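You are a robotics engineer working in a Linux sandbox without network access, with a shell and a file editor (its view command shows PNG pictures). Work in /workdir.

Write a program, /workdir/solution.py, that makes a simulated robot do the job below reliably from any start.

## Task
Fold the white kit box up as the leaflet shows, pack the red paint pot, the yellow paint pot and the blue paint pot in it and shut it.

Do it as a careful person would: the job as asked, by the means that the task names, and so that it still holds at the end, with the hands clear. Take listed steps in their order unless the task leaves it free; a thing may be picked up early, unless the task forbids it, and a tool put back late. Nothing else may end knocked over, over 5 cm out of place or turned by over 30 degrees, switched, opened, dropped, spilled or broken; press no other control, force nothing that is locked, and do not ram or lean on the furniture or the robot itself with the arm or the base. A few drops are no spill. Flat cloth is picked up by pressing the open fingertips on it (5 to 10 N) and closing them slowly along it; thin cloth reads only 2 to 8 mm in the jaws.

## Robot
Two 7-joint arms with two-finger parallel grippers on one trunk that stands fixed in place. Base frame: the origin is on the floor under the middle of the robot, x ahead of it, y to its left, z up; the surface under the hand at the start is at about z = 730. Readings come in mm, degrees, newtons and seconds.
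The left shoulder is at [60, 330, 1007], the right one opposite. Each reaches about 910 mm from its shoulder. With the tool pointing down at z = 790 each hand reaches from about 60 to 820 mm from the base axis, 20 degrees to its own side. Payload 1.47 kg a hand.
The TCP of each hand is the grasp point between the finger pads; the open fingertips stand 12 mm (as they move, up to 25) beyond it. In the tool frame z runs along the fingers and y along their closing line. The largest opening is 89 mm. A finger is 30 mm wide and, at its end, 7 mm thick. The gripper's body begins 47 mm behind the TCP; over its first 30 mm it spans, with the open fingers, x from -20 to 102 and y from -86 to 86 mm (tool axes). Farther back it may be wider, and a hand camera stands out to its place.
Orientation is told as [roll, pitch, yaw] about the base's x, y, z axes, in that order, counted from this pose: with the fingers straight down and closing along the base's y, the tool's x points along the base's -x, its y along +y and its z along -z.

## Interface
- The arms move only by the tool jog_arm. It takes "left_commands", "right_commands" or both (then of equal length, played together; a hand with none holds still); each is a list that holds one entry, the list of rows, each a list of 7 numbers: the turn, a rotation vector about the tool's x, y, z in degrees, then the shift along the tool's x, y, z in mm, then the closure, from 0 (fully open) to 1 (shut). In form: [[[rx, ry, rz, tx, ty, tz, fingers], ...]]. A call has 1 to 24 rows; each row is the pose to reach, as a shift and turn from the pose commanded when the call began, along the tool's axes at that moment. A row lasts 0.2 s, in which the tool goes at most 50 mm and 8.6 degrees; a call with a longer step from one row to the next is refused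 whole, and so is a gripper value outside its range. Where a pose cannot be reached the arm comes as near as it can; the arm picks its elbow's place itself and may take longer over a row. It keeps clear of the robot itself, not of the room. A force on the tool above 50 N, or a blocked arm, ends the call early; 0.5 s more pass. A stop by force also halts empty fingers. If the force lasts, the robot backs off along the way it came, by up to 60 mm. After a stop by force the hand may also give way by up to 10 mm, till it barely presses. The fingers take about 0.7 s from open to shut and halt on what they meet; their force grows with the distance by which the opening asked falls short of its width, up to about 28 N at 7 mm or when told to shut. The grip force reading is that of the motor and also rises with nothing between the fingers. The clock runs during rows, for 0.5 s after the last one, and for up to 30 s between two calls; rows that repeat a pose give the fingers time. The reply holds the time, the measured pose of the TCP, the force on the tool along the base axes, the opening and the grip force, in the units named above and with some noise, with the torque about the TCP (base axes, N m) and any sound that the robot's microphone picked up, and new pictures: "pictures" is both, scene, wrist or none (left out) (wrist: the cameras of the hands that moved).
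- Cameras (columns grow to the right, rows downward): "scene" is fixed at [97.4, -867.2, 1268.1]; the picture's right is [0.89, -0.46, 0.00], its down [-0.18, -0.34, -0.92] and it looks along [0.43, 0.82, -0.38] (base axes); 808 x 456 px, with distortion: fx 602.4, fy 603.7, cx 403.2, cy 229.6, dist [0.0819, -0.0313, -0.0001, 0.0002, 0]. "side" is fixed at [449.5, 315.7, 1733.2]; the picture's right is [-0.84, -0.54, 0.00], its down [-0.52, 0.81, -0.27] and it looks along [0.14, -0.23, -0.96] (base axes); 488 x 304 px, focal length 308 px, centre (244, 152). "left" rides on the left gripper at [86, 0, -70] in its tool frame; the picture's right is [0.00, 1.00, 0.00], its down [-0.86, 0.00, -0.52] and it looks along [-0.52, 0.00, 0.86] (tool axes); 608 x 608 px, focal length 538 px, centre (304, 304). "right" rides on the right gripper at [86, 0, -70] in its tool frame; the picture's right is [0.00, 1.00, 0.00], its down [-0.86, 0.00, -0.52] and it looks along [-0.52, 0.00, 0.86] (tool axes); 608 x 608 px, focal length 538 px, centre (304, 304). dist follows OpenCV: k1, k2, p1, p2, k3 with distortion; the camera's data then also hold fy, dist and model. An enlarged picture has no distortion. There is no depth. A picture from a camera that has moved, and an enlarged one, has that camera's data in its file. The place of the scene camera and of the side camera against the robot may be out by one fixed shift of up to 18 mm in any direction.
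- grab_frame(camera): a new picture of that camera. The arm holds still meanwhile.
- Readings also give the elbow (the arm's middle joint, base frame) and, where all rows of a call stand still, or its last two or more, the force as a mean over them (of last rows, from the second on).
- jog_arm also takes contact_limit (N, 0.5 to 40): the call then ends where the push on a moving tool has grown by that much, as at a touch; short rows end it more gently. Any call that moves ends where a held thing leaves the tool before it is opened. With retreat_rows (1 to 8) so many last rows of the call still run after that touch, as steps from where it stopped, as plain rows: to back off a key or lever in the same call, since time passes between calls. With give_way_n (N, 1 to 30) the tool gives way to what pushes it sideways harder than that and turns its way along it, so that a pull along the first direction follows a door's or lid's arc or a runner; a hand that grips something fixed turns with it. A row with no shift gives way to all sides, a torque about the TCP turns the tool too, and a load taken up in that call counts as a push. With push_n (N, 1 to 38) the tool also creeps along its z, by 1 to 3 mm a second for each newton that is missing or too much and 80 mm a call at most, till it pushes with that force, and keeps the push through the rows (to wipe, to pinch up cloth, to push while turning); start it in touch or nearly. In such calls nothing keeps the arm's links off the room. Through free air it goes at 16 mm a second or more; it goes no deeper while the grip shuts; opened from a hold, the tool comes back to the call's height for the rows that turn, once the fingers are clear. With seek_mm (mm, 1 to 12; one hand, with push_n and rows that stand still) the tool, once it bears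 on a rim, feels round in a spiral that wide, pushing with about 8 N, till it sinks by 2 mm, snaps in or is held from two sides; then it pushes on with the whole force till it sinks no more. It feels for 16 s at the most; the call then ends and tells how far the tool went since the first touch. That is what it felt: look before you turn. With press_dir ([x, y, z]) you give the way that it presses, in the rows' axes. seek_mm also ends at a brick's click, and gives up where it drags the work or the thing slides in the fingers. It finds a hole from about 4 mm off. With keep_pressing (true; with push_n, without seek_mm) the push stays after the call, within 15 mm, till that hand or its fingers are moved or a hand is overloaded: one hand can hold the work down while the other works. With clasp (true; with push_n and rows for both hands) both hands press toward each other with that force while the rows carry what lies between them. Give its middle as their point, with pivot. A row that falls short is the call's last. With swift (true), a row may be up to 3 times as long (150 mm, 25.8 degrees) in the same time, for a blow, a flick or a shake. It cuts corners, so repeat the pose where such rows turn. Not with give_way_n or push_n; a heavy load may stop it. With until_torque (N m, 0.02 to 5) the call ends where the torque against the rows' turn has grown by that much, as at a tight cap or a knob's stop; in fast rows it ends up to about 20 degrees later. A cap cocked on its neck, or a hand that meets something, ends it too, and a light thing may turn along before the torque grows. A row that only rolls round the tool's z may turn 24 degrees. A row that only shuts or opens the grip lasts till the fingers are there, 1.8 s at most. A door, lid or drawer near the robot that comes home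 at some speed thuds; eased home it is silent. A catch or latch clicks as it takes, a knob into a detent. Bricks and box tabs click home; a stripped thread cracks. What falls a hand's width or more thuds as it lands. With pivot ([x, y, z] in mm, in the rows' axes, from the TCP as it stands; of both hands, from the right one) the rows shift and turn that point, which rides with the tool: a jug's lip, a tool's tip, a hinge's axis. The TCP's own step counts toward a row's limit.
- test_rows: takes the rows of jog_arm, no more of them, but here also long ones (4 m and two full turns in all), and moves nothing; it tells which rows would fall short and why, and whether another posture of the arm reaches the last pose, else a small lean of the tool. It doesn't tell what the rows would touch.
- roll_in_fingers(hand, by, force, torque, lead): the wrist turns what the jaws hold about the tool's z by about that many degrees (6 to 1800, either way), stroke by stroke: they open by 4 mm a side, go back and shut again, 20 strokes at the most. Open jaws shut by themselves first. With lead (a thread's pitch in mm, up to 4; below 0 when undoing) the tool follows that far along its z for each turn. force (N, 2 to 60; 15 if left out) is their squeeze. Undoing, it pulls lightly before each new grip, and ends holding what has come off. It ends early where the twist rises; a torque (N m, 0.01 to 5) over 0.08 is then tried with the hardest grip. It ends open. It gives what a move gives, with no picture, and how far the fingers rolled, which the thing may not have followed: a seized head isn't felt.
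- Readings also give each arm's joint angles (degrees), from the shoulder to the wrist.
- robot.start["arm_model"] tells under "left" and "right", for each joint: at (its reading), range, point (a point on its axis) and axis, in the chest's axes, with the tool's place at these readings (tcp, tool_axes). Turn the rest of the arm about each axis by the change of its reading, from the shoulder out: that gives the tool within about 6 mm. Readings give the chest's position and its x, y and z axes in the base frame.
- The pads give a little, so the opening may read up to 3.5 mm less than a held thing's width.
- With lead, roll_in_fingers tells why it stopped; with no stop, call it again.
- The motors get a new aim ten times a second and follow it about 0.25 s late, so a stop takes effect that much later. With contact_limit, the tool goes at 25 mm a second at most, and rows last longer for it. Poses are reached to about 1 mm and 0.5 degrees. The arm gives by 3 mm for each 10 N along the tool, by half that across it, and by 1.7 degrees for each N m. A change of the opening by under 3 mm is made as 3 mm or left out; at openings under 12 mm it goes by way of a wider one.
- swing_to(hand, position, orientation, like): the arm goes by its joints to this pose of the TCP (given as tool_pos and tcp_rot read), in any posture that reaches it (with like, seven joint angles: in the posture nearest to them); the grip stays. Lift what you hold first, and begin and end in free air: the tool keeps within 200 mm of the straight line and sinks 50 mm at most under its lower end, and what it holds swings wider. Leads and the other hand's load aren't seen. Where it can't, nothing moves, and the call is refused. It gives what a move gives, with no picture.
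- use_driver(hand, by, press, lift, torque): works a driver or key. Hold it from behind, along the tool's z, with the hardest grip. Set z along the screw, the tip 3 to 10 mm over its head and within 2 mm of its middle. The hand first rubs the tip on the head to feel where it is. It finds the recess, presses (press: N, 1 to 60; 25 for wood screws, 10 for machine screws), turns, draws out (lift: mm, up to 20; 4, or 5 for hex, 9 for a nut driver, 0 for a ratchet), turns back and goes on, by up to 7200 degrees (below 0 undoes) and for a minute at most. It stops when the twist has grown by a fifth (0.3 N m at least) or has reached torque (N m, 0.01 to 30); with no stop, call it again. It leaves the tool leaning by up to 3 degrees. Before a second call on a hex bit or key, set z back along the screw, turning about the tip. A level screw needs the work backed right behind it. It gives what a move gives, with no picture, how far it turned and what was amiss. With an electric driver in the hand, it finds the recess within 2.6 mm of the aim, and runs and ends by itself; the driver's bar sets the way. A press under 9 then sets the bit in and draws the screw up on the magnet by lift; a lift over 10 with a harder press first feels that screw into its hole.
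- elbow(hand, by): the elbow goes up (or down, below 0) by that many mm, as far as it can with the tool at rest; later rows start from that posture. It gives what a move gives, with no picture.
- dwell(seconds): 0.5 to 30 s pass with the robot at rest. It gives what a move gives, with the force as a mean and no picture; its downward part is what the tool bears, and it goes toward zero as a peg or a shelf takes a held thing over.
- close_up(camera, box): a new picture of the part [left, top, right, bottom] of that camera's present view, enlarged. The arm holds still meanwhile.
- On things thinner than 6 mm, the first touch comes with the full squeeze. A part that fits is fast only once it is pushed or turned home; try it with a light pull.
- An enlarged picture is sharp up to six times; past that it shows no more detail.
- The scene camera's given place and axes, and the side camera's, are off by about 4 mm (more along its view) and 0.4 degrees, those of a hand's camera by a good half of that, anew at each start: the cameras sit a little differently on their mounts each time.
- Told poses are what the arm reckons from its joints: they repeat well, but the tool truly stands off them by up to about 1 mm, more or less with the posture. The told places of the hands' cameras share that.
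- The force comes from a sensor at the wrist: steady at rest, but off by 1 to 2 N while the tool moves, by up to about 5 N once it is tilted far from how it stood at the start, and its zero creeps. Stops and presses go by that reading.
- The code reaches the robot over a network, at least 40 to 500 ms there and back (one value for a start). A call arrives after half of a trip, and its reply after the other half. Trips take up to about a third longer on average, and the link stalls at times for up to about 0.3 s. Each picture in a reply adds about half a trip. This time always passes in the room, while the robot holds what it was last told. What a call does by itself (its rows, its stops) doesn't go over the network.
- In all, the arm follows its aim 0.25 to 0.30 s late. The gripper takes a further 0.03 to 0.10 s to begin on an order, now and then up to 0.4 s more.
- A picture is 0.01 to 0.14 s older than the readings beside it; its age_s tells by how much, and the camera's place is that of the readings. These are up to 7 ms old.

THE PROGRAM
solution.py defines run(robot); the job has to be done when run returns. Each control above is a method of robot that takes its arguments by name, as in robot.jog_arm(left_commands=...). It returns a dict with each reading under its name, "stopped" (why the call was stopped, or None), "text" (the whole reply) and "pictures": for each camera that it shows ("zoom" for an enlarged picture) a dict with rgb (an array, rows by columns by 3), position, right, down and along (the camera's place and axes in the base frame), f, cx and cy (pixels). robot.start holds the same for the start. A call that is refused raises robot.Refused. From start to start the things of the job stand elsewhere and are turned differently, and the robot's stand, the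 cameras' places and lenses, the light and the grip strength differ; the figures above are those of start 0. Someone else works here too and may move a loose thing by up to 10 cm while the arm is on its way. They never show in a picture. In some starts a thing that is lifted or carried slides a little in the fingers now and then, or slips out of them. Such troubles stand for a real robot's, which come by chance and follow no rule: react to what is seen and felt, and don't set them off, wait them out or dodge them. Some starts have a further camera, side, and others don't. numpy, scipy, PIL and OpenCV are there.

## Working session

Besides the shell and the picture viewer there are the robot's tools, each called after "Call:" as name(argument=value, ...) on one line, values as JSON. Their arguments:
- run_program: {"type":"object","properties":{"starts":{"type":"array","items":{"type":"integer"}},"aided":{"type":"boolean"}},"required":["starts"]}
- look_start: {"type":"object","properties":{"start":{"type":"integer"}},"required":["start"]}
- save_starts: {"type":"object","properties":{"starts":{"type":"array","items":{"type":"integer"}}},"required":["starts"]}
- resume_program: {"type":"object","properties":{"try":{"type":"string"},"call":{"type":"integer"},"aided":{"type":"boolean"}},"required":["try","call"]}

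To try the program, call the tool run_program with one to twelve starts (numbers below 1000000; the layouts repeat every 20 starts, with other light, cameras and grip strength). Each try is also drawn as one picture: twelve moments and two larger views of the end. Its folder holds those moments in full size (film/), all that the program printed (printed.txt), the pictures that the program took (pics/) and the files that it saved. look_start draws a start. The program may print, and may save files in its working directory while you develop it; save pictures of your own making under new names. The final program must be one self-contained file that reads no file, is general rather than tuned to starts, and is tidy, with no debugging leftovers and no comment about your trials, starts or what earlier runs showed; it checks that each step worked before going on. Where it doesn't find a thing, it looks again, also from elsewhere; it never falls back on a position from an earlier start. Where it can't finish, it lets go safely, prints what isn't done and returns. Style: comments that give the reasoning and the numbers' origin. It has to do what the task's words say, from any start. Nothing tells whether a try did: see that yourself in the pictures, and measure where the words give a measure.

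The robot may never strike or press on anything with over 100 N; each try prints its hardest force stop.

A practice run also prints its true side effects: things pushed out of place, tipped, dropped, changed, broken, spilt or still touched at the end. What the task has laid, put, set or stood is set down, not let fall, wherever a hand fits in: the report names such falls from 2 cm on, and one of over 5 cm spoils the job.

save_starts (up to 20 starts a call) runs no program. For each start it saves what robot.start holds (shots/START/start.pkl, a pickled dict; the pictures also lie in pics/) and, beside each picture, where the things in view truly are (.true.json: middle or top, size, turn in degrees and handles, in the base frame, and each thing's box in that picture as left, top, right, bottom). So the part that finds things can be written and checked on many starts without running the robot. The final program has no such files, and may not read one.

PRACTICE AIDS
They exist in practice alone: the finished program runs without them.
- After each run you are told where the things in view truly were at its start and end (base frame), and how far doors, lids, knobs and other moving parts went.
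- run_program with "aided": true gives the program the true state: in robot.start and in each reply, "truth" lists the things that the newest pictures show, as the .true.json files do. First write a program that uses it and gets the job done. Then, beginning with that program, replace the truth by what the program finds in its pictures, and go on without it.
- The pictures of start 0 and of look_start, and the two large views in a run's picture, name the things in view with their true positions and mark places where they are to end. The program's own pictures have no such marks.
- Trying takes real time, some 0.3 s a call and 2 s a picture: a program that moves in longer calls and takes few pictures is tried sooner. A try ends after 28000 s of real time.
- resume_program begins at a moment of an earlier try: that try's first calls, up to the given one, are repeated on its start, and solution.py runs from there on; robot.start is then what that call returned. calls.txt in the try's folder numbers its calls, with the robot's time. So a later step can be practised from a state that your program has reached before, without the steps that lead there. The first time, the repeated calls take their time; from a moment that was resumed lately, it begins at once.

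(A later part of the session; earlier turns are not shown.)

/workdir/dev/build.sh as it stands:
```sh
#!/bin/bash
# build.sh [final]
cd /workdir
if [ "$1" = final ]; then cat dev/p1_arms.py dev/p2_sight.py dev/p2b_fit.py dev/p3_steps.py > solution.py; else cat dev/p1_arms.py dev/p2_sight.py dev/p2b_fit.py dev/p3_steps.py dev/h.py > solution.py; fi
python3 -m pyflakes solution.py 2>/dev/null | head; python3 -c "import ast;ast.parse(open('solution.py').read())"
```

View /workdir/dev/v.png

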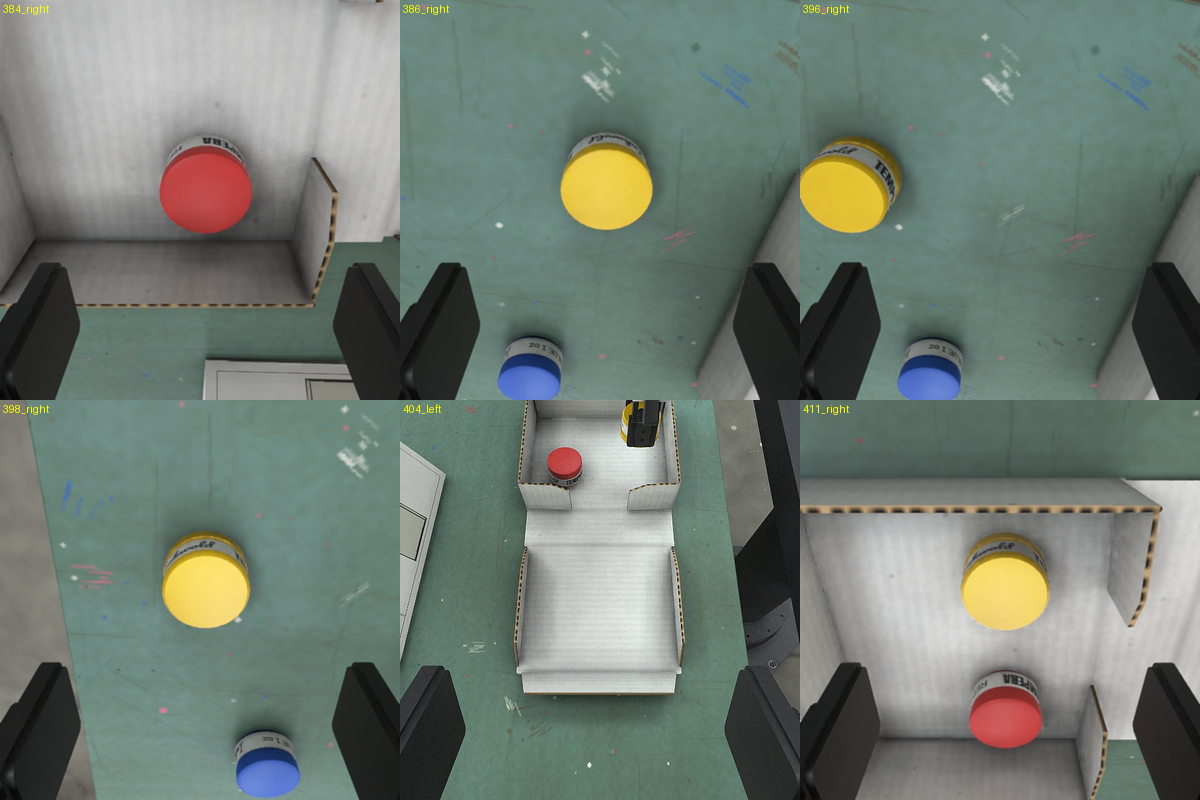

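```bash
cd /workdir; dev/build.sh
```

```text
(no output)
```

Call:
run_program(starts=[42,44,48,50,52,53,54,55,57,58,59], aided=true)

```text
start 42: the program ran to its end; ended at 935 s after 436 calls; force stops 0; side effects: none; picture: runs/048_start42/film.png
truly, at the start (base frame, mm): white kit box middle [459.0, 167.0, 731.0], turned -9.0 degrees; red paint pot middle [435.0, -197.0, 744.0], turned -122.0 degrees; white kit box inside top [459.0, 169.0, 733.0], turned -9.0 degrees; yellow paint pot middle [438.0, -99.0, 744.0], turned 18.0 degrees; blue paint pot middle [522.0, -193.0, 744.0], turned 121.0 degrees; white kit box back wall middle [476.0, 279.0, 731.0], turned to -0.0 degrees (shut 90.0, open 0.0); white kit box left back ear middle [354.0, 297.0, 731.0], turned to 0.0 degrees (shut 90.0, open 0.0); white kit box right back ear middle [598.0, 260.0, 731.0], turned to 0.0 degrees (shut 90.0, open 0.0); white kit box lid middle [492.0, 386.0, 731.0], turned to 0.0 degrees (shut 90.0, open 0.0); white kit box left side middle [337.0, 186.0, 731.0], turned to 0.0 degrees (shut 90.0, open 0.0); white kit box right side middle [581.0, 149.0, 731.0], turned to 0.0 degrees (shut 90.0, open 0.0); white kit box left lid wing middle [381.0, 406.0, 731.0], turned to 0.0 degrees (shut 90.0, open 0.0); white kit box right lid wing middle [604.0, 372.0, 731.0], turned to 0.0 degrees (shut 90.0, open 0.0); kit box leaflet middle [746.0, 268.0, 863.0], turned -92.0 degrees; white kit box front wall middle [442.0, 55.0, 731.0], turned to -0.0 degrees (shut 90.0, open 0.0); white kit box wall top middle [438.0, 26.0, 731.0], turned to -0.0 degrees (shut 90.0, open 0.0)
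truly, at the end (base frame, mm): white kit box middle [428.0, 27.0, 731.0], turned 0.0 degrees; red paint pot middle [474.0, 57.0, 747.0], turned -130.0 degrees; white kit box inside top [428.0, 29.0, 733.0], turned 0.0 degrees; yellow paint pot middle [382.0, 55.0, 747.0], turned 9.0 degrees; blue paint pot middle [429.0, 4.0, 747.0], turned 117.0 degrees; white kit box left front ear middle [361.0, -57.0, 758.0], turned to 89.6 degrees (shut 90.0, open 0.0); white kit box wall top middle [429.0, -56.0, 785.0], turned to 88.7 degrees (shut 90.0, open 0.0); white kit box front wall middle [429.0, -59.0, 758.0], turned to 89.5 degrees (shut 90.0, open 0.0); white kit box inner wall middle [429.0, -52.0, 759.0], turned to 90.6 degrees (shut 90.0, open 0.0); white kit box lid flap middle [429.0, -48.0, 756.0], turned to 85.1 degrees (shut 90.0, open 0.0); white kit box left side middle [331.0, 27.0, 758.0], turned to 89.7 degrees (shut 90.0, open 0.0); white kit box left lid wing middle [337.0, 31.0, 760.0], turned to 94.2 degrees (shut 90.0, open 0.0); white kit box lid middle [428.0, 34.0, 781.0], turned to 94.6 degrees (shut 90.0, open 0.0); white kit box right front ear middle [496.0, -56.0, 758.0], turned to 89.6 degrees (shut 90.0, open 0.0); white kit box left back ear middle [360.0, 110.0, 758.0], turned to 89.5 degrees (shut 90.0, open 0.0); white kit box right lid wing middle [518.0, 33.0, 760.0], turned to 95.0 degrees (shut 90.0, open 0.0)
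truly, parts that move: white kit box back wall turns from 90 (shut) to 0 (open) degrees: -0 at the start, -0.4 to 90.5 on the way, 87.8 at the end; white kit box left back ear turns from 90 (shut) to 0 (open) degrees: 0 at the start, -18.8 to 162.8 on the way, 89.5 at the end; white kit box right back ear turns from 90 (shut) to 0 (open) degrees: 0 at the start, -14.3 to 162.4 on the way, 89.5 at the end; white kit box lid turns from 90 (shut) to 0 (open) degrees: 0 at the start, -0.9 to 94.6 on the way, 94.6 at the end; white kit box left side turns from 90 (shut) to 0 (open) degrees: 0 at the start, 0 to 143 on the way, 89.7 at the end; white kit box right side turns from 90 (shut) to 0 (open) degrees: 0 at the start, 0 to 141.6 on the way, 89.7 at the end; white kit box left lid wing turns from 90 (shut) to 0 (open) degrees: 0 at the start, 0 to 164.6 on the way, 94.2 at the end; white kit box right lid wing turns from 90 (shut) to 0 (open) degrees: 0 at the start, 0 to 166.3 on the way, 95 at the end

start 44: the program ran to its end; ended at 898 s after 438 calls; force stops 0; side effects: none; picture: runs/048_start44/film.png
truly, at the start (base frame, mm): white kit box middle [626.0, 142.0, 731.0], turned -6.0 degrees; red paint pot middle [568.0, -282.0, 744.0], turned -98.0 degrees; white kit box inside top [626.0, 144.0, 733.0], turned -6.0 degrees; yellow paint pot middle [621.0, -173.0, 744.0], turned -132.0 degrees; blue paint pot middle [758.0, -245.0, 744.0], turned 172.0 degrees; white kit box left side middle [503.0, 156.0, 731.0], turned to 0.0 degrees (shut 90.0, open 0.0); white kit box left front ear middle [491.0, 44.0, 731.0], turned to -0.0 degrees (shut 90.0, open 0.0); white kit box left back ear middle [516.0, 268.0, 731.0],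 turned to 0.0 degrees (shut 90.0, open 0.0); white kit box front wall middle [613.0, 29.0, 731.0], turned to -0.0 degrees (shut 90.0, open 0.0); white kit box wall top middle [610.0, 0.0, 731.0], turned to -0.0 degrees (shut 90.0, open 0.0); white kit box inner wall middle [607.0, -30.0, 731.0], turned to -0.0 degrees (shut 90.0, open 0.0); white kit box back wall middle [639.0, 255.0, 731.0], turned to -0.0 degrees (shut 90.0, open 0.0); white kit box left lid wing middle [539.0, 378.0, 731.0], turned to 0.0 degrees (shut 90.0, open 0.0); white kit box right side middle [748.0, 128.0, 731.0], turned to 0.0 degrees (shut 90.0, open 0.0); white kit box right front ear middle [736.0, 16.0, 731.0], turned to -0.0 degrees (shut 90.0, open 0.0); white kit box lid middle [651.0, 362.0, 731.0], turned to 0.0 degrees (shut 90.0, open 0.0)
truly, at the end (base frame, mm): white kit box middle [516.0, 27.0, 731.0], turned 1.0 degrees; red paint pot middle [562.0, 57.0, 747.0], turned -91.0 degrees; white kit box inside top [516.0, 29.0, 733.0], turned 1.0 degrees; yellow paint pot middle [467.0, 52.0, 747.0], turned -134.0 degrees; blue paint pot middle [517.0, 3.0, 747.0], turned 177.0 degrees; white kit box left front ear middle [450.0, -57.0, 758.0], turned to 89.6 degrees (shut 90.0, open 0.0); white kit box wall top middle [517.0, -56.0, 785.0], turned to 89.4 degrees (shut 90.0, open 0.0); white kit box front wall middle [517.0, -60.0, 758.0], turned to 89.5 degrees (shut 90.0, open 0.0); white kit box inner wall middle [517.0, -53.0, 758.0], turned to 89.9 degrees (shut 90.0, open 0.0); white kit box lid flap middle [517.0, -48.0, 756.0], turned to 85.2 degrees (shut 90.0, open 0.0); white kit box left side middle [420.0, 26.0, 758.0], turned to 89.7 degrees (shut 90.0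, open 0.0); white kit box left lid wing middle [426.0, 30.0, 761.0], turned to 95.7 degrees (shut 90.0, open 0.0); white kit box lid middle [516.0, 34.0, 781.0], turned to 94.5 degrees (shut 90.0, open 0.0); white kit box right front ear middle [585.0, -55.0, 758.0], turned to 89.6 degrees (shut 90.0, open 0.0); white kit box left back ear middle [448.0, 110.0, 758.0], turned to 89.5 degrees (shut 90.0, open 0.0); white kit box right lid wing middle [606.0, 33.0, 760.0], turned to 94.8 degrees (shut 90.0, open 0.0)
truly, parts that move: white kit box left side turns from 90 (shut) to 0 (open) degrees: 0 at the start, 0 to 144.1 on the way, 89.7 at the end; white kit box left front ear turns from 90 (shut) to 0 (open) degrees: -0 at the start, -21.8 to 164.3 on the way, 89.6 at the end; white kit box left back ear turns from 90 (shut) to 0 (open) degrees: 0 at the start, -21.8 to 161.7 on the way, 89.5 at the end; white kit box front wall turns from 90 (shut) to 0 (open) degrees: -0 at the start, -0.1 to 90.6 on the way, 89.5 at the end; white kit box wall top turns from 90 (shut) to 0 (open) degrees: -0 at the start, -0 to 89.4 on the way, 89.4 at the end; white kit box inner wall turns from 90 (shut) to 0 (open) degrees: -0 at the start, -0 to 115.6 on the way, 89.9 at the end; white kit box back wall turns from 90 (shut) to 0 (open) degrees: -0 at the start, -0.3 to 90.5 on the way, 87.8 at the end; white kit box left lid wing turns from 90 (shut) to 0 (open) degrees: 0 at the start, 0 to 167.3 on the way, 95.7 at the end
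Could not fold and lock the front wall: the inner wall has not turned in.

start 48: the program ran to its end; ended at 968 s after 410 calls; force stops 0; side effects: none; picture: runs/048_start48/film.png
truly, at the start (base frame, mm): white kit box middle [495.0, 72.0, 731.0], turned -3.0 degrees; red paint pot middle [639.0, -172.0, 744.0], turned -26.0 degrees; white kit box inside top [495.0, 74.0, 733.0], turned -3.0 degrees; yellow paint pot middle [330.0, -146.0, 744.0], turned 1.0 degrees; blue paint pot middle [493.0, -189.0, 744.0], turned 90.0 degrees; white kit box inner wall middle [487.0, -100.0, 731.0], turned to -0.0 degrees (shut 90.0, open 0.0); white kit box left side middle [372.0, 78.0, 731.0], turned to 0.0 degrees (shut 90.0, open 0.0); white kit box back wall middle [500.0, 186.0, 731.0], turned to -0.0 degrees (shut 90.0, open 0.0); white kit box wall top middle [488.0, -71.0, 731.0], turned to -0.0 degrees (shut 90.0, open 0.0); white kit box left back ear middle [377.0, 190.0, 731.0], turned to 0.0 degrees (shut 90.0, open 0.0); white kit box front wall middle [490.0, -41.0, 731.0], turned to -0.0 degrees (shut 90.0, open 0.0); white kit box right front ear middle [613.0, -46.0, 731.0], turned to -0.0 degrees (shut 90.0, open 0.0); white kit box left front ear middle [367.0, -35.0, 731.0], turned to -0.0 degrees (shut 90.0, open 0.0); white kit box right side middle [618.0, 67.0, 731.0], turned to -0.0 degrees (shut 90.0, open 0.0); white kit box lid middle [504.0, 293.0, 731.0], turned to 0.0 degrees (shut 90.0, open 0.0); white kit box right back ear middle [623.0, 179.0, 731.0], turned to 0.0 degrees (shut 90.0, open 0.0)
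truly, at the end (base frame, mm): white kit box middle [428.0, 31.0, 731.0], turned 1.0 degrees; red paint pot middle [475.0, 60.0, 747.0], turned -28.0 degrees; white kit box inside top [428.0, 33.0, 733.0], turned 1.0 degrees; yellow paint pot middle [380.0, 58.0, 747.0], turned -8.0 degrees; blue paint pot middle [429.0, 7.0, 747.0], turned 84.0 degrees; white kit box left front ear middle [362.0, -53.0, 758.0], turned to 89.6 degrees (shut 90.0, open 0.0); white kit box wall top middle [430.0, -53.0, 785.0], turned to 88.3 degrees (shut 90.0, open 0.0); white kit box front wall middle [430.0, -56.0, 758.0], turned to 89.5 degrees (shut 90.0, open 0.0); white kit box inner wall middle [430.0, -49.0, 759.0], turned to 91.0 degrees (shut 90.0, open 0.0); white kit box lid flap middle [429.0, -44.0, 756.0], turned to 85.1 degrees (shut 90.0, open 0.0); white kit box left side middle [332.0, 30.0, 758.0], turned to 89.7 degrees (shut 90.0, open 0.0); white kit box left lid wing middle [339.0, 34.0, 761.0], turned to 97.3 degrees (shut 90.0, open 0.0); white kit box lid middle [428.0, 38.0, 781.0], turned to 94.5 degrees (shut 90.0, open 0.0); white kit box right front ear middle [497.0, -52.0, 758.0], turned to 89.6 degrees (shut 90.0, open 0.0); white kit box left back ear middle [360.0, 114.0, 758.0], turned to 89.5 degrees (shut 90.0, open 0.0); white kit box right lid wing middle [518.0, 37.0, 761.0], turned to 97.4 degrees (shut 90.0, open 0.0)
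truly, parts that move: white kit box inner wall turns from 90 (shut) to 0 (open) degrees: -0 at the start, -0 to 123.6 on the way, 91 at the end; white kit box left side turns from 90 (shut) to 0 (open) degrees: 0 at the start, 0 to 142.5 on the way, 89.7 at the end; white kit box back wall turns from 90 (shut) to 0 (open) degrees: -0 at the start, -0.1 to 90.5 on the way, 87.8 at the end; white kit box wall top turns from 90 (shut) to 0 (open) degrees: -0 at the start, -0 to 93.3 on the way, 88.3 at the end; white kit box left back ear turns from 90 (shut) to 0 (open) degrees: 0 at the start, -17.4 to 165 on the way, 89.5 at the end; white kit box front wall turns from 90 (shut) to 0 (open) degrees: -0 at the start, -0.1 to 90.6 on the way, 89.5 at the end; white kit box right front ear turns from 90 (shut) to 0 (open) degrees: -0 at the start, -16.9 to 159.1 on the way, 89.6 at the end; white kit box left front ear turns from 90 (shut) to 0 (open) degrees: -0 at the start, -17.4 to 167 on the way, 89.6 at the end

start 50: the program ran to its end; ended at 577 s after 259 calls; force stops 1, the hardest at 50 N; side effects: kit box is still touched; picture: runs/048_start50/film.png
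truly, at the start (base frame, mm): white kit box middle [460.0, 92.0, 731.0], turned 27.0 degrees; red paint pot middle [492.0, -261.0, 744.0], turned -37.0 degrees; white kit box inside top [460.0, 93.0, 733.0], turned 27.0 degrees; yellow paint pot middle [347.0, -288.0, 744.0], turned 33.0 degrees; blue paint pot middle [625.0, -153.0, 744.0], turned 13.0 degrees; white kit box front wall middle [511.0, -9.0, 731.0], turned to -0.0 degrees (shut 90.0, open 0.0); white kit box back wall middle [410.0, 193.0, 731.0], turned to -0.0 degrees (shut 90.0, open 0.0); white kit box left side middle [350.0, 37.0, 731.0], turned to 0.0 degrees (shut 90.0, open 0.0); white kit box right side middle [571.0, 147.0, 731.0], turned to 0.0 degrees (shut 90.0, open 0.0); white kit box wall top middle [525.0, -36.0, 731.0], turned to -0.0 degrees (shut 90.0, open 0.0); white kit box left front ear middle [401.0, -64.0, 731.0], turned to -0.0 degrees (shut 90.0, open 0.0); white kit box left back ear middle [300.0, 137.0, 731.0], turned to 0.0 degrees (shut 90.0, open 0.0); white kit box right front ear middle [621.0, 46.0, 731.0], turned to -0.0 degrees (shut 90.0, open 0.0); white kit box right back ear middle [520.0, 248.0, 731.0], turned to 0.0 degrees (shut 90.0, open 0.0); white kit box inner wall middle [538.0, -62.0, 731.0], turned to -0.0 degrees (shut 90.0, open 0.0); white kit box lid middle [361.0, 290.0, 731.0], turned to -0.0 degrees (shut 90.0, open 0.0)
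truly, at the end (base frame, mm): white kit box middle [427.0, 185.0, 731.0], turned 0.0 degrees; red paint pot middle [492.0, -261.0, 744.0], turned -37.0 degrees; white kit box inside top [427.0, 187.0, 733.0], turned 0.0 degrees; yellow paint pot middle [347.0, -288.0, 744.0], turned 33.0 degrees; blue paint pot middle [625.0, -153.0, 744.0], turned 13.0 degrees; white kit box back wall middle [426.0, 298.0, 732.0], turned to 0.3 degrees (shut 90.0, open 0.0); white kit box left back ear middle [359.0, 270.0, 758.0], turned to 85.1 degrees (shut 90.0, open 0.0); white kit box right back ear middle [494.0, 270.0, 758.0], turned to 86.4 degrees (shut 90.0, open 0.0); white kit box wall top middle [427.0, 101.0, 785.0], turned to 86.8 degrees (shut 90.0, open 0.0); white kit box right front ear middle [495.0, 102.0, 758.0], turned to 89.6 degrees (shut 90.0, open 0.0); white kit box inner wall middle [427.0, 105.0, 759.0], turned to 92.4 degrees (shut 90.0, open 0.0); white kit box front wall middle [427.0, 98.0, 758.0], turned to 89.5 degrees (shut 90.0, open 0.0); white kit box left side middle [330.0, 185.0, 758.0], turned to 89.1 degrees (shut 90.0, open 0.0); white kit box right side middle [524.0, 185.0, 758.0], turned to 89.1 degrees (shut 90.0, open 0.0); white kit box left front ear middle [359.0, 101.0, 758.0], turned to 89.6 degrees (shut 90.0, open 0.0); white kit box lid middle [426.0, 406.0, 732.0], turned to -0.3 degrees (shut 90.0, open 0.0)
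truly, parts that move: white kit box front wall turns from 90 (shut) to 0 (open) degrees: -0 at the start, -0.1 to 90.6 on the way, 89.5 at the end; white kit box back wall turns from 90 (shut) to 0 (open) degrees: -0 at the start, -0 to 1.2 on the way, 0.3 at the end; white kit box left side turns from 90 (shut) to 0 (open) degrees: 0 at the start, 0 to 144.6 on the way, 89.1 at the end; white kit box right side turns from 90 (shut) to 0 (open) degrees: 0 at the start, 0 to 141.6 on the way, 89.1 at the end; white kit box wall top turns from 90 (shut) to 0 (open) degrees: -0 at the start, -0 to 88.2 on the way, 86.8 at the end; white kit box left front ear turns from 90 (shut) to 0 (open) degrees: -0 at the start, -23.3 to 162.2 on the way, 89.6 at the end; white kit box left back ear turns from 90 (shut) to 0 (open) degrees: 0 at the start, -23.3 to 161.5 on the way, 85.1 at the end; white kit box right front ear turns from 90 (shut) to 0 (open) degrees: -0 at the start, -14.4 to 164.8 on the way, 89.6 at the end
Could not fold and lock the front wall: the right arm stopped: stopped in row 1 (left hand): the force on the tool passed its limit at 50 N (the readings are from after the stop); the commanded pose is now the measured one.
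Could not fold and lock the front wall: the front wall's tabs have not clicked home.
Could not fold and lock the front wall: the front wall's tabs have not clicked home.

start 52: the program ran to its end; ended at 888 s after 426 calls; force stops 0; side effects: none; picture: runs/048_start52/film.png
truly, at the start (base frame, mm): white kit box middle [476.0, 37.0, 731.0], turned -14.0 degrees; red paint pot middle [358.0, -190.0, 744.0], turned -27.0 degrees; white kit box inside top [477.0, 38.0, 733.0], turned -14.0 degrees; yellow paint pot middle [484.0, -310.0, 744.0], turned 39.0 degrees; blue paint pot middle [553.0, -226.0, 744.0], turned -77.0 degrees; white kit box back wall middle [504.0, 147.0, 731.0], turned to -0.0 degrees (shut 90.0, open 0.0); white kit box left side middle [357.0, 67.0, 731.0], turned to 0.0 degrees (shut 90.0, open 0.0); white kit box left back ear middle [385.0, 176.0, 731.0], turned to 0.0 degrees (shut 90.0, open 0.0); white kit box front wall middle [449.0, -73.0, 731.0], turned to -0.0 degrees (shut 90.0, open 0.0); white kit box right side middle [596.0, 6.0, 731.0], turned to 0.0 degrees (shut 90.0, open 0.0); white kit box right back ear middle [623.0, 116.0, 731.0], turned to 0.0 degrees (shut 90.0, open 0.0); white kit box left front ear middle [330.0, -42.0, 731.0], turned to -0.0 degrees (shut 90.0, open 0.0); white kit box wall top middle [441.0, -102.0, 731.0], turned to -0.0 degrees (shut 90.0, open 0.0); white kit box lid middle [531.0, 251.0, 731.0], turned to 0.0 degrees (shut 90.0, open 0.0); white kit box inner wall middle [434.0, -131.0, 731.0], turned to -0.0 degrees (shut 90.0, open 0.0); white kit box right front ear middle [568.0, -103.0, 731.0], turned to -0.0 degrees (shut 90.0, open 0.0)
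truly, at the end (base frame, mm): white kit box middle [428.0, 28.0, 731.0], turned 1.0 degrees; red paint pot middle [476.0, 58.0, 747.0], turned -36.0 degrees; white kit box inside top [428.0, 30.0, 733.0], turned 1.0 degrees; yellow paint pot middle [383.0, 56.0, 747.0], turned 50.0 degrees; blue paint pot middle [429.0, 6.0, 747.0], turned -78.0 degrees; white kit box left front ear middle [363.0, -57.0, 758.0], turned to 89.6 degrees (shut 90.0, open 0.0); white kit box wall top middle [430.0, -56.0, 785.0], turned to 87.0 degrees (shut 90.0, open 0.0); white kit box front wall middle [430.0, -59.0, 758.0], turned to 89.5 degrees (shut 90.0, open 0.0); white kit box inner wall middle [430.0, -52.0, 759.0], turned to 92.2 degrees (shut 90.0, open 0.0); white kit box lid flap middle [430.0, -47.0, 756.0], turned to 85.2 degrees (shut 90.0, open 0.0); white kit box left side middle [332.0, 26.0, 758.0], turned to 89.7 degrees (shut 90.0, open 0.0); white kit box left lid wing middle [338.0, 31.0, 761.0], turned to 96.6 degrees (shut 90.0, open 0.0); white kit box lid middle [428.0, 35.0, 781.0], turned to 94.5 degrees (shut 90.0, open 0.0); white kit box right front ear middle [497.0, -54.0, 758.0], turned to 89.6 degrees (shut 90.0, open 0.0); white kit box left back ear middle [359.0, 110.0, 758.0], turned to 89.5 degrees (shut 90.0, open 0.0); white kit box right lid wing middle [518.0, 34.0, 761.0], turned to 95.8 degrees (shut 90.0, open 0.0)
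truly, parts that move: white kit box back wall turns from 90 (shut) to 0 (open) degrees: -0 at the start, -0.1 to 90.5 on the way, 87.8 at the end; white kit box left side turns from 90 (shut) to 0 (open) degrees: 0 at the start, 0 to 142.9 on the way, 89.7 at the end; white kit box left back ear turns from 90 (shut) to 0 (open) degrees: 0 at the start, -18.5 to 164.4 on the way, 89.5 at the end; white kit box front wall turns from 90 (shut) to 0 (open) degrees: -0 at the start, -0.1 to 90.6 on the way, 89.5 at the end; white kit box right side turns from 90 (shut) to 0 (open) degrees: 0 at the start, 0 to 141 on the way, 89.7 at the end; white kit box right back ear turns from 90 (shut) to 0 (open) degrees: 0 at the start, -13.2 to 161.7 on the way, 89.5 at the end; white kit box left front ear turns from 90 (shut) to 0 (open) degrees: -0 at the start, -18.5 to 161.6 on the way, 89.6 at the end; white kit box wall top turns from 90 (shut) to 0 (open) degrees: -0 at the start, -0 to 88.5 on the way, 87 at the end

start 53: the program ran to its end; ended at 516 s after 243 calls; force stops 0; side effects: kit box is still touched; picture: runs/048_start53/film.png
truly, at the start (base frame, mm): white kit box middle [438.0, 122.0, 731.0], turned -11.0 degrees; red paint pot middle [655.0, -100.0, 744.0], turned -19.0 degrees; white kit box inside top [438.0, 124.0, 733.0], turned -11.0 degrees; yellow paint pot middle [509.0, -224.0, 744.0], turned 86.0 degrees; blue paint pot middle [657.0, -233.0, 744.0], turned 76.0 degrees; white kit box back wall middle [459.0, 233.0, 731.0], turned to -0.0 degrees (shut 90.0, open 0.0); white kit box inner wall middle [405.0, -47.0, 731.0], turned to -0.0 degrees (shut 90.0, open 0.0); white kit box wall top middle [410.0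, -19.0, 731.0], turned to -0.0 degrees (shut 90.0, open 0.0); white kit box left back ear middle [338.0, 256.0, 731.0], turned to 0.0 degrees (shut 90.0, open 0.0); white kit box right back ear middle [580.0, 209.0, 731.0], turned to 0.0 degrees (shut 90.0, open 0.0); white kit box lid middle [480.0, 339.0, 731.0], turned to 0.0 degrees (shut 90.0, open 0.0); white kit box left side middle [317.0, 145.0, 731.0], turned to -0.0 degrees (shut 90.0, open 0.0); white kit box right side middle [559.0, 99.0, 731.0], turned to 0.0 degrees (shut 90.0, open 0.0); white kit box front wall middle [416.0, 11.0, 731.0], turned to -0.0 degrees (shut 90.0, open 0.0); white kit box left lid wing middle [370.0, 364.0, 731.0], turned to 0.0 degrees (shut 90.0, open 0.0); white kit box right front ear middle [537.0, -12.0, 731.0], turned to -0.0 degrees (shut 90.0, open 0.0)
truly, at the end (base frame, mm): white kit box middle [426.0, 187.0, 731.0], turned 1.0 degrees; red paint pot middle [655.0, -100.0, 744.0], turned -19.0 degrees; white kit box inside top [426.0, 189.0, 733.0], turned 1.0 degrees; yellow paint pot middle [509.0, -224.0, 744.0], turned 86.0 degrees; blue paint pot middle [657.0, -233.0, 744.0], turned 76.0 degrees; white kit box inner wall middle [429.0, 43.0, 773.0], turned to 70.0 degrees (shut 90.0, open 0.0); white kit box wall top middle [429.0, 46.0, 745.0], turned to 7.5 degrees (shut 90.0, open 0.0); white kit box back wall middle [424.0, 301.0, 731.0], turned to 0.2 degrees (shut 90.0, open 0.0); white kit box left back ear middle [356.0, 271.0, 760.0], turned to 86.1 degrees (shut 90.0, open 0.0); white kit box right back ear middle [495.0, 273.0, 761.0], turned to 86.9 degrees (shut 90.0, open 0.0); white kit box front wall middle [428.0, 75.0, 738.0], turned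 to 13.8 degrees (shut 90.0, open 0.0); white kit box left side middle [328.0, 186.0, 758.0], turned to 85.7 degrees (shut 90.0, open 0.0); white kit box right side middle [526.0, 189.0, 758.0], turned to 83.5 degrees (shut 90.0, open 0.0); white kit box left front ear middle [359.0, 101.0, 760.0], turned to 85.6 degrees (shut 90.0, open 0.0); white kit box right front ear middle [498.0, 104.0, 761.0], turned to 86.7 degrees (shut 90.0, open 0.0); white kit box lid middle [422.0, 408.0, 732.0], turned to -0.2 degrees (shut 90.0, open 0.0)
truly, parts that move: white kit box back wall turns from 90 (shut) to 0 (open) degrees: -0 at the start, -0.1 to 0.3 on the way, 0.2 at the end; white kit box inner wall turns from 90 (shut) to 0 (open) degrees: -0 at the start, -0 to 129.7 on the way, 70 at the end; white kit box wall top turns from 90 (shut) to 0 (open) degrees: -0 at the start, -0 to 20.1 on the way, 7.5 at the end; white kit box left back ear turns from 90 (shut) to 0 (open) degrees: 0 at the start, -22.6 to 162.4 on the way, 86.1 at the end; white kit box right back ear turns from 90 (shut) to 0 (open) degrees: 0 at the start, -12.5 to 164.4 on the way, 86.9 at the end; white kit box lid turns from 90 (shut) to 0 (open) degrees: 0 at the start, -0.3 to 0.1 on the way, -0.2 at the end; white kit box left side turns from 90 (shut) to 0 (open) degrees: -0 at the start, -0 to 144.4 on the way, 85.7 at the end; white kit box right side turns from 90 (shut) to 0 (open) degrees: 0 at the start, 0 to 140.7 on the way, 83.5 at the end
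Could not fold and lock the front wall: the inner wall has not turned in.
Could not fold and lock the front wall: the fingers do not find the card's edge.
Could not fold and lock the front wall: the fingers do not find the card's edge.

start 54: the program ran to its end; ended at 862 s after 420 calls; force stops 0; side effects: none; picture: runs/048_start54/film.png
truly, at the start (base frame, mm): white kit box middle [524.0, 119.0, 731.0], turned -23.0 degrees; red paint pot middle [532.0, -328.0, 744.0], turned -108.0 degrees; white kit box inside top [525.0, 121.0, 733.0], turned -23.0 degrees; yellow paint pot middle [434.0, -267.0, 744.0], turned -64.0 degrees; blue paint pot middle [610.0, -185.0, 744.0], turned 52.0 degrees; white kit box left side middle [411.0, 167.0, 731.0], turned to 0.0 degrees (shut 90.0, open 0.0); white kit box left front ear middle [367.0, 63.0, 731.0], turned to -0.0 degrees (shut 90.0, open 0.0); white kit box front wall middle [480.0, 15.0, 731.0], turned to -0.0 degrees (shut 90.0, open 0.0); white kit box wall top middle [469.0, -13.0, 731.0], turned to -0.0 degrees (shut 90.0, open 0.0); white kit box left back ear middle [455.0, 271.0, 731.0], turned to 0.0 degrees (shut 90.0, open 0.0); white kit box back wall middle [569.0, 224.0, 731.0], turned to -0.0 degrees (shut 90.0, open 0.0); white kit box inner wall middle [457.0, -40.0, 731.0], turned to -0.0 degrees (shut 90.0, open 0.0); white kit box right side middle [638.0, 71.0, 731.0], turned to 0.0 degrees (shut 90.0, open 0.0); white kit box right front ear middle [594.0, -32.0, 731.0], turned to -0.0 degrees (shut 90.0, open 0.0); white kit box right back ear middle [682.0, 175.0, 731.0], turned to 0.0 degrees (shut 90.0, open 0.0); white kit box left lid wing middle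 [508.0, 370.0, 731.0], turned to 0.0 degrees (shut 90.0, open 0.0)
truly, at the end (base frame, mm): white kit box middle [467.0, 32.0, 731.0], turned 1.0 degrees; red paint pot middle [511.0, 62.0, 747.0], turned -95.0 degrees; white kit box inside top [467.0, 34.0, 733.0], turned 1.0 degrees; yellow paint pot middle [417.0, 59.0, 747.0], turned -60.0 degrees; blue paint pot middle [468.0, 10.0, 747.0], turned 50.0 degrees; white kit box left front ear middle [402.0, -53.0, 758.0], turned to 89.6 degrees (shut 90.0, open 0.0); white kit box wall top middle [469.0, -52.0, 785.0], turned to 87.5 degrees (shut 90.0, open 0.0); white kit box front wall middle [469.0, -55.0, 758.0], turned to 89.5 degrees (shut 90.0, open 0.0); white kit box inner wall middle [469.0, -48.0, 759.0], turned to 91.7 degrees (shut 90.0, open 0.0); white kit box lid flap middle [469.0, -43.0, 756.0], turned to 85.2 degrees (shut 90.0, open 0.0); white kit box left side middle [370.0, 30.0, 758.0], turned to 89.7 degrees (shut 90.0, open 0.0); white kit box left lid wing middle [377.0, 34.0, 760.0], turned to 94.7 degrees (shut 90.0, open 0.0); white kit box lid middle [467.0, 39.0, 781.0], turned to 94.6 degrees (shut 90.0, open 0.0); white kit box right front ear middle [536.0, -50.0, 758.0], turned to 89.6 degrees (shut 90.0, open 0.0); white kit box left back ear middle [398.0, 114.0, 758.0], turned to 89.5 degrees (shut 90.0, open 0.0); white kit box right lid wing middle [557.0, 38.0, 760.0], turned to 94.6 degrees (shut 90.0, open 0.0)
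truly, parts that move: white kit box left side turns from 90 (shut) to 0 (open) degrees: 0 at the start, 0 to 143.4 on the way, 89.7 at the end; white kit box left front ear turns from 90 (shut) to 0 (open) degrees: -0 at the start, -20 to 163.5 on the way, 89.6 at the end; white kit box front wall turns from 90 (shut) to 0 (open) degrees: -0 at the start, -0.1 to 90.6 on the way, 89.5 at the end; white kit box wall top turns from 90 (shut) to 0 (open) degrees: -0 at the start, -0 to 87.6 on the way, 87.5 at the end; white kit box left back ear turns from 90 (shut) to 0 (open) degrees: 0 at the start, -20 to 162.5 on the way, 89.5 at the end; white kit box back wall turns from 90 (shut) to 0 (open) degrees: -0 at the start, -0.3 to 90.5 on the way, 87.8 at the end; white kit box inner wall turns from 90 (shut) to 0 (open) degrees: -0 at the start, -0 to 121.6 on the way, 91.7 at the end; white kit box right side turns from 90 (shut) to 0 (open) degrees: 0 at the start, 0 to 139.9 on the way, 89.7 at the end
Could not pack the red pot: the fingers have missed the red pot.

start 55: the program ran to its end; ended at 874 s after 413 calls; force stops 0; side effects: none; picture: runs/048_start55/film.png
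truly, at the start (base frame, mm): white kit box middle [594.0, 122.0, 731.0], turned 5.0 degrees; red paint pot middle [793.0, -90.0, 744.0], turned -156.0 degrees; white kit box inside top [594.0, 124.0, 733.0], turned 5.0 degrees; yellow paint pot middle [568.0, -201.0, 744.0], turned -22.0 degrees; blue paint pot middle [661.0, -135.0, 744.0], turned -7.0 degrees; white kit box inner wall middle [608.0, -50.0, 731.0], turned to -0.0 degrees (shut 90.0, open 0.0); white kit box left back ear middle [462.0, 224.0, 731.0], turned to 0.0 degrees (shut 90.0, open 0.0); white kit box left side middle [471.0, 112.0, 731.0], turned to 0.0 degrees (shut 90.0, open 0.0); white kit box wall top middle [606.0, -21.0, 731.0], turned to -0.0 degrees (shut 90.0, open 0.0); white kit box front wall middle [603.0, 9.0, 731.0], turned to -0.0 degrees (shut 90.0, open 0.0); white kit box left front ear middle [481.0, 0.0, 731.0], turned to -0.0 degrees (shut 90.0, open 0.0); white kit box left lid wing middle [464.0, 337.0, 731.0], turned to 0.0 degrees (shut 90.0, open 0.0); white kit box back wall middle [585.0, 235.0, 731.0], turned to -0.0 degrees (shut 90.0, open 0.0); white kit box lid middle [576.0, 343.0, 731.0], turned to 0.0 degrees (shut 90.0, open 0.0); white kit box right front ear middle [726.0, 20.0, 731.0], turned to -0.0 degrees (shut 90.0, open 0.0); white kit box right back ear middle [708.0, 244.0, 731.0], turned to 0.0 degrees (shut 90.0, open 0.0)
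truly, at the end (base frame, mm): white kit box middle [518.0, 29.0, 731.0], turned 1.0 degrees; red paint pot middle [567.0, 59.0, 747.0], turned -160.0 degrees; white kit box inside top [518.0, 30.0, 733.0], turned 1.0 degrees; yellow paint pot middle [473.0, 55.0, 747.0], turned -25.0 degrees; blue paint pot middle [521.0, 7.0, 747.0], turned -11.0 degrees; white kit box left front ear middle [453.0, -56.0, 758.0], turned to 89.6 degrees (shut 90.0, open 0.0); white kit box wall top middle [520.0, -55.0, 785.0], turned to 88.0 degrees (shut 90.0, open 0.0); white kit box front wall middle [520.0, -58.0, 758.0], turned to 89.5 degrees (shut 90.0, open 0.0); white kit box inner wall middle [520.0, -51.0, 759.0], turned to 91.3 degrees (shut 90.0, open 0.0); white kit box lid flap middle [520.0, -47.0, 757.0], turned to 85.4 degrees (shut 90.0, open 0.0); white kit box left side middle [422.0, 26.0, 758.0], turned to 89.6 degrees (shut 90.0, open 0.0); white kit box left lid wing middle [429.0, 31.0, 761.0], turned to 96.7 degrees (shut 90.0, open 0.0); white kit box lid middle [518.0, 36.0, 782.0], turned to 94.3 degrees (shut 90.0, open 0.0); white kit box right front ear middle [588.0, -53.0, 758.0], turned to 89.6 degrees (shut 90.0, open 0.0); white kit box left back ear middle [449.0, 111.0, 758.0], turned to 89.5 degrees (shut 90.0, open 0.0); white kit box right lid wing middle [608.0, 35.0, 761.0], turned to 96.5 degrees (shut 90.0, open 0.0)
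truly, parts that move: white kit box inner wall turns from 90 (shut) to 0 (open) degrees: -0 at the start, -0 to 122.5 on the way, 91.3 at the end; white kit box left back ear turns from 90 (shut) to 0 (open) degrees: 0 at the start, -18.2 to 162.3 on the way, 89.5 at the end; white kit box left side turns from 90 (shut) to 0 (open) degrees: 0 at the start, 0 to 142.8 on the way, 89.6 at the end; white kit box wall top turns from 90 (shut) to 0 (open) degrees: -0 at the start, -0 to 88.5 on the way, 88 at the end; white kit box front wall turns from 90 (shut) to 0 (open) degrees: -0 at the start, -0.1 to 90.6 on the way, 89.5 at the end; white kit box left front ear turns from 90 (shut) to 0 (open) degrees: -0 at the start, -18.2 to 163.9 on the way, 89.6 at the end; white kit box left lid wing turns from 90 (shut) to 0 (open) degrees: 0 at the start, 0 to 168.6 on the way, 96.7 at the end; white kit box back wall turns from 90 (shut) to 0 (open) degrees: -0 at the start, -0.1 to 90.5 on the way, 87.8 at the end

start 57: the program ran to its end; ended at 906 s after 430 calls; force stops 0; side effects: none; picture: runs/048_start57/film.png
truly, at the start (base frame, mm): white kit box middle [600.0, 121.0, 731.0], turned 22.0 degrees; red paint pot middle [633.0, -173.0, 744.0], turned 177.0 degrees; white kit box inside top [600.0, 123.0, 733.0], turned 22.0 degrees; yellow paint pot middle [536.0, -196.0, 744.0], turned -168.0 degrees; blue paint pot middle [714.0, -263.0, 744.0], turned -14.0 degrees; white kit box left back ear middle [444.0, 180.0, 731.0], turned to 0.0 degrees (shut 90.0, open 0.0); white kit box left side middle [486.0, 76.0, 731.0], turned to 0.0 degrees (shut 90.0, open 0.0); white kit box left lid wing middle [413.0, 289.0, 731.0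], turned to 0.0 degrees (shut 90.0, open 0.0); white kit box back wall middle [558.0, 227.0, 731.0], turned to -0.0 degrees (shut 90.0, open 0.0); white kit box lid middle [518.0, 327.0, 731.0], turned to -0.0 degrees (shut 90.0, open 0.0); white kit box left front ear middle [528.0, -29.0, 731.0], turned to -0.0 degrees (shut 90.0, open 0.0); white kit box lid flap middle [480.0, 423.0, 731.0], turned to 0.0 degrees (shut 90.0, open 0.0); white kit box right back ear middle [673.0, 272.0, 731.0], turned to 0.0 degrees (shut 90.0, open 0.0); white kit box front wall middle [642.0, 16.0, 731.0], turned to -0.0 degrees (shut 90.0, open 0.0); white kit box right lid wing middle [622.0, 372.0, 731.0], turned to 0.0 degrees (shut 90.0, open 0.0); white kit box right side middle [715.0, 167.0, 731.0], turned to 0.0 degrees (shut 90.0, open 0.0)
truly, at the end (base frame, mm): white kit box middle [567.0, 29.0, 731.0], turned 1.0 degrees; red paint pot middle [613.0, 61.0, 747.0], turned 175.0 degrees; white kit box inside top [567.0, 31.0, 733.0], turned 1.0 degrees; yellow paint pot middle [520.0, 56.0, 747.0], turned -170.0 degrees; blue paint pot middle [569.0, 7.0, 747.0], turned -7.0 degrees; white kit box left front ear middle [502.0, -56.0, 758.0], turned to 89.6 degrees (shut 90.0, open 0.0); white kit box wall top middle [570.0, -54.0, 785.0], turned to 87.5 degrees (shut 90.0, open 0.0); white kit box front wall middle [570.0, -57.0, 758.0], turned to 89.5 degrees (shut 90.0, open 0.0); white kit box inner wall middle [569.0, -50.0, 759.0], turned to 91.7 degrees (shut 90.0, open 0.0); white kit box lid flap middle [569.0, -46.0, 757.0], turned to 85.4 degrees (shut 90.0, open 0.0); white kit box left side middle [471.0, 27.0, 758.0], turned to 89.6 degrees (shut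 90.0, open 0.0); white kit box left lid wing middle [478.0, 32.0, 761.0], turned to 96.2 degrees (shut 90.0, open 0.0); white kit box lid middle [567.0, 36.0, 782.0], turned to 94.3 degrees (shut 90.0, open 0.0); white kit box right front ear middle [637.0, -52.0, 758.0], turned to 89.6 degrees (shut 90.0, open 0.0); white kit box left back ear middle [498.0, 111.0, 758.0], turned to 89.5 degrees (shut 90.0, open 0.0); white kit box right lid wing middle [657.0, 36.0, 761.0], turned to 95.9 degrees (shut 90.0, open 0.0)
truly, parts that move: white kit box left back ear turns from 90 (shut) to 0 (open) degrees: 0 at the start, -21.3 to 161.8 on the way, 89.5 at the end; white kit box left side turns from 90 (shut) to 0 (open) degrees: 0 at the start, 0 to 143.9 on the way, 89.6 at the end; white kit box left lid wing turns from 90 (shut) to 0 (open) degrees: 0 at the start, 0 to 168.2 on the way, 96.2 at the end; white kit box back wall turns from 90 (shut) to 0 (open) degrees: -0 at the start, -0.3 to 90.5 on the way, 87.7 at the end; white kit box lid turns from 90 (shut) to 0 (open) degrees: -0 at the start, -1 to 94.3 on the way, 94.3 at the end; white kit box left front ear turns from 90 (shut) to 0 (open) degrees: -0 at the start, -21.3 to 166.9 on the way, 89.6 at the end; white kit box lid flap turns from 90 (shut) to 0 (open) degrees: 0 at the start, 0 to 103.4 on the way, 85.4 at the end; white kit box right back ear turns from 90 (shut) to 0 (open) degrees: 0 at the start, -11.2 to 165.2 on the way, 89.5 at the end

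start 58: the program ran to its end; ended at 906 s after 412 calls; force stops 0; side effects: none; picture: runs/048_start58/film.png
truly, at the start (base frame, mm): white kit box middle [546.0, 56.0, 731.0], turned -10.0 degrees; red paint pot middle [594.0, -247.0, 744.0], turned 129.0 degrees; white kit box inside top [547.0, 57.0, 733.0], turned -10.0 degrees; yellow paint pot middle [733.0, -272.0, 744.0], turned 36.0 degrees; blue paint pot middle [443.0, -221.0, 744.0], turned 90.0 degrees; white kit box left side middle [425.0, 77.0, 731.0], turned to 0.0 degrees (shut 90.0, open 0.0); white kit box left back ear middle [444.0, 187.0, 731.0], turned to 0.0 degrees (shut 90.0, open 0.0); white kit box left front ear middle [406.0, -34.0, 731.0], turned to -0.0 degrees (shut 90.0, open 0.0); white kit box back wall middle [566.0, 167.0, 731.0], turned to -0.0 degrees (shut 90.0, open 0.0); white kit box front wall middle [527.0, -56.0, 731.0], turned to -0.0 degrees (shut 90.0, open 0.0); white kit box wall top middle [522.0, -85.0, 731.0], turned to -0.0 degrees (shut 90.0, open 0.0); white kit box inner wall middle [517.0, -114.0, 731.0], turned to -0.0 degrees (shut 90.0, open 0.0); white kit box right side middle [668.0, 35.0, 731.0], turned to 0.0 degrees (shut 90.0, open 0.0); white kit box left lid wing middle [474.0, 296.0, 731.0], turned to 0.0 degrees (shut 90.0, open 0.0); white kit box lid middle [584.0, 274.0, 731.0], turned to 0.0 degrees (shut 90.0, open 0.0); white kit box right back ear middle [687.0, 145.0, 731.0], turned to 0.0 degrees (shut 90.0, open 0.0)
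truly, at the end (base frame, mm): white kit box middle [464.0, 25.0, 731.0], turned 0.0 degrees; red paint pot middle [511.0, 53.0, 747.0], turned 133.0 degrees; white kit box inside top [464.0, 27.0, 733.0], turned 0.0 degrees; yellow paint pot middle [418.0, 53.0, 747.0], turned 43.0 degrees; blue paint pot middle [463.0, 3.0, 747.0], turned 85.0 degrees; white kit box left front ear middle [397.0, -58.0, 758.0], turned to 89.6 degrees (shut 90.0, open 0.0); white kit box wall top middle [465.0, -58.0, 785.0], turned to 87.9 degrees (shut 90.0, open 0.0); white kit box front wall middle [465.0, -62.0, 758.0], turned to 89.5 degrees (shut 90.0, open 0.0); white kit box inner wall middle [465.0, -55.0, 759.0], turned to 91.4 degrees (shut 90.0, open 0.0); white kit box lid flap middle [465.0, -50.0, 756.0], turned to 85.2 degrees (shut 90.0, open 0.0); white kit box left side middle [368.0, 25.0, 758.0], turned to 89.7 degrees (shut 90.0, open 0.0); white kit box left lid wing middle [375.0, 29.0, 761.0], turned to 97.3 degrees (shut 90.0, open 0.0); white kit box lid middle [464.0, 32.0, 781.0], turned to 94.5 degrees (shut 90.0, open 0.0); white kit box right front ear middle [532.0, -58.0, 758.0], turned to 89.6 degrees (shut 90.0, open 0.0); white kit box left back ear middle [397.0, 108.0, 758.0], turned to 89.5 degrees (shut 90.0, open 0.0); white kit box right lid wing middle [554.0, 30.0, 761.0], turned to 97.8 degrees (shut 90.0, open 0.0)
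truly, parts that move: white kit box left side turns from 90 (shut) to 0 (open) degrees: 0 at the start, 0 to 144.3 on the way, 89.7 at the end; white kit box left back ear turns from 90 (shut) to 0 (open) degrees: 0 at the start, -22.3 to 163.8 on the way, 89.5 at the end; white kit box left front ear turns from 90 (shut) to 0 (open) degrees: -0 at the start, -22.4 to 161.6 on the way, 89.6 at the end; white kit box back wall turns from 90 (shut) to 0 (open) degrees: -0 at the start, -0.1 to 90.5 on the way, 87.8 at the end; white kit box front wall turns from 90 (shut) to 0 (open) degrees: -0 at the start, -0.1 to 90.5 on the way, 89.5 at the end; white kit box wall top turns from 90 (shut) to 0 (open) degrees: -0 at the start, -0 to 88.1 on the way, 87.9 at the end; white kit box inner wall turns from 90 (shut) to 0 (open) degrees: -0 at the start, -0 to 122.7 on the way, 91.4 at the end; white kit box right side turns from 90 (shut) to 0 (open) degrees: 0 at the start, 0 to 141.5 on the way, 89.7 at the end

start 59: the program ran to its end; ended at 1013 s after 430 calls; force stops 0; side effects: none; picture: runs/048_start59/film.png
truly, at the start (base frame, mm): white kit box middle [550.0, 205.0, 731.0], turned -8.0 degrees; red paint pot middle [594.0, -119.0, 744.0], turned -5.0 degrees; white kit box inside top [550.0, 207.0, 733.0], turned -8.0 degrees; yellow paint pot middle [692.0, -222.0, 744.0], turned -132.0 degrees; blue paint pot middle [710.0, -22.0, 744.0], turned 99.0 degrees; white kit box left side middle [428.0, 223.0, 731.0], turned to 0.0 degrees (shut 90.0, open 0.0); white kit box left back ear middle [444.0, 334.0, 731.0], turned to 0.0 degrees (shut 90.0, open 0.0); white kit box inner wall middle [525.0, 34.0, 731.0],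 turned to -0.0 degrees (shut 90.0, open 0.0); white kit box left front ear middle [412.0, 111.0, 731.0], turned to -0.0 degrees (shut 90.0, open 0.0); white kit box wall top middle [530.0, 63.0, 731.0], turned to -0.0 degrees (shut 90.0, open 0.0); white kit box back wall middle [566.0, 317.0, 731.0], turned to -0.0 degrees (shut 90.0, open 0.0); white kit box front wall middle [534.0, 93.0, 731.0], turned to -0.0 degrees (shut 90.0, open 0.0); white kit box left lid wing middle [470.0, 443.0, 731.0], turned to 0.0 degrees (shut 90.0, open 0.0); white kit box right front ear middle [656.0, 76.0, 731.0], turned to -0.0 degrees (shut 90.0, open 0.0); white kit box lid middle [581.0, 424.0, 731.0], turned to 0.0 degrees (shut 90.0, open 0.0); white kit box right side middle [672.0, 188.0, 731.0], turned to 0.0 degrees (shut 90.0, open 0.0)
truly, at the end (base frame, mm): white kit box middle [514.0, 30.0, 731.0], turned 1.0 degrees; red paint pot middle [561.0, 62.0, 747.0], turned -12.0 degrees; white kit box inside top [514.0, 32.0, 733.0], turned 1.0 degrees; yellow paint pot middle [467.0, 58.0, 747.0], turned -128.0 degrees; blue paint pot middle [514.0, 8.0, 747.0], turned 92.0 degrees; white kit box left front ear middle [448.0, -54.0, 758.0], turned to 89.6 degrees (shut 90.0, open 0.0); white kit box wall top middle [516.0, -53.0, 785.0], turned to 87.8 degrees (shut 90.0, open 0.0); white kit box front wall middle [516.0, -56.0, 758.0], turned to 89.5 degrees (shut 90.0, open 0.0); white kit box inner wall middle [516.0, -49.0, 759.0], turned to 91.4 degrees (shut 90.0, open 0.0); white kit box lid flap middle [515.0, -45.0, 756.0], turned to 85.2 degrees (shut 90.0, open 0.0); white kit box left side middle [417.0, 29.0, 758.0], turned to 89.7 degrees (shut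 90.0, open 0.0); white kit box left lid wing middle [424.0, 33.0, 761.0], turned to 95.7 degrees (shut 90.0, open 0.0); white kit box lid middle [514.0, 37.0, 781.0], turned to 94.5 degrees (shut 90.0, open 0.0); white kit box right front ear middle [583.0, -52.0, 758.0], turned to 89.6 degrees (shut 90.0, open 0.0); white kit box left back ear middle [445.0, 113.0, 758.0], turned to 89.5 degrees (shut 90.0, open 0.0); white kit box right lid wing middle [604.0, 37.0, 761.0], turned to 95.8 degrees (shut 90.0, open 0.0)
truly, parts that move: white kit box left side turns from 90 (shut) to 0 (open) degrees: 0 at the start, 0 to 143.9 on the way, 89.7 at the end; white kit box left back ear turns from 90 (shut) to 0 (open) degrees: 0 at the start, -21.2 to 163.9 on the way, 89.5 at the end; white kit box inner wall turns from 90 (shut) to 0 (open) degrees: -0 at the start, -0 to 123.7 on the way, 91.4 at the end; white kit box left front ear turns from 90 (shut) to 0 (open) degrees: -0 at the start, -21.3 to 164.2 on the way, 89.6 at the end; white kit box wall top turns from 90 (shut) to 0 (open) degrees: -0 at the start, -0 to 88.1 on the way, 87.8 at the end; white kit box back wall turns from 90 (shut) to 0 (open) degrees: -0 at the start, -0.2 to 90.5 on the way, 87.8 at the end; white kit box front wall turns from 90 (shut) to 0 (open) degrees: -0 at the start, -0.1 to 90.5 on the way, 89.5 at the end; white kit box left lid wing turns from 90 (shut) to 0 (open) degrees: 0 at the start, 0 to 166.2 on the way, 95.7 at the end
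```

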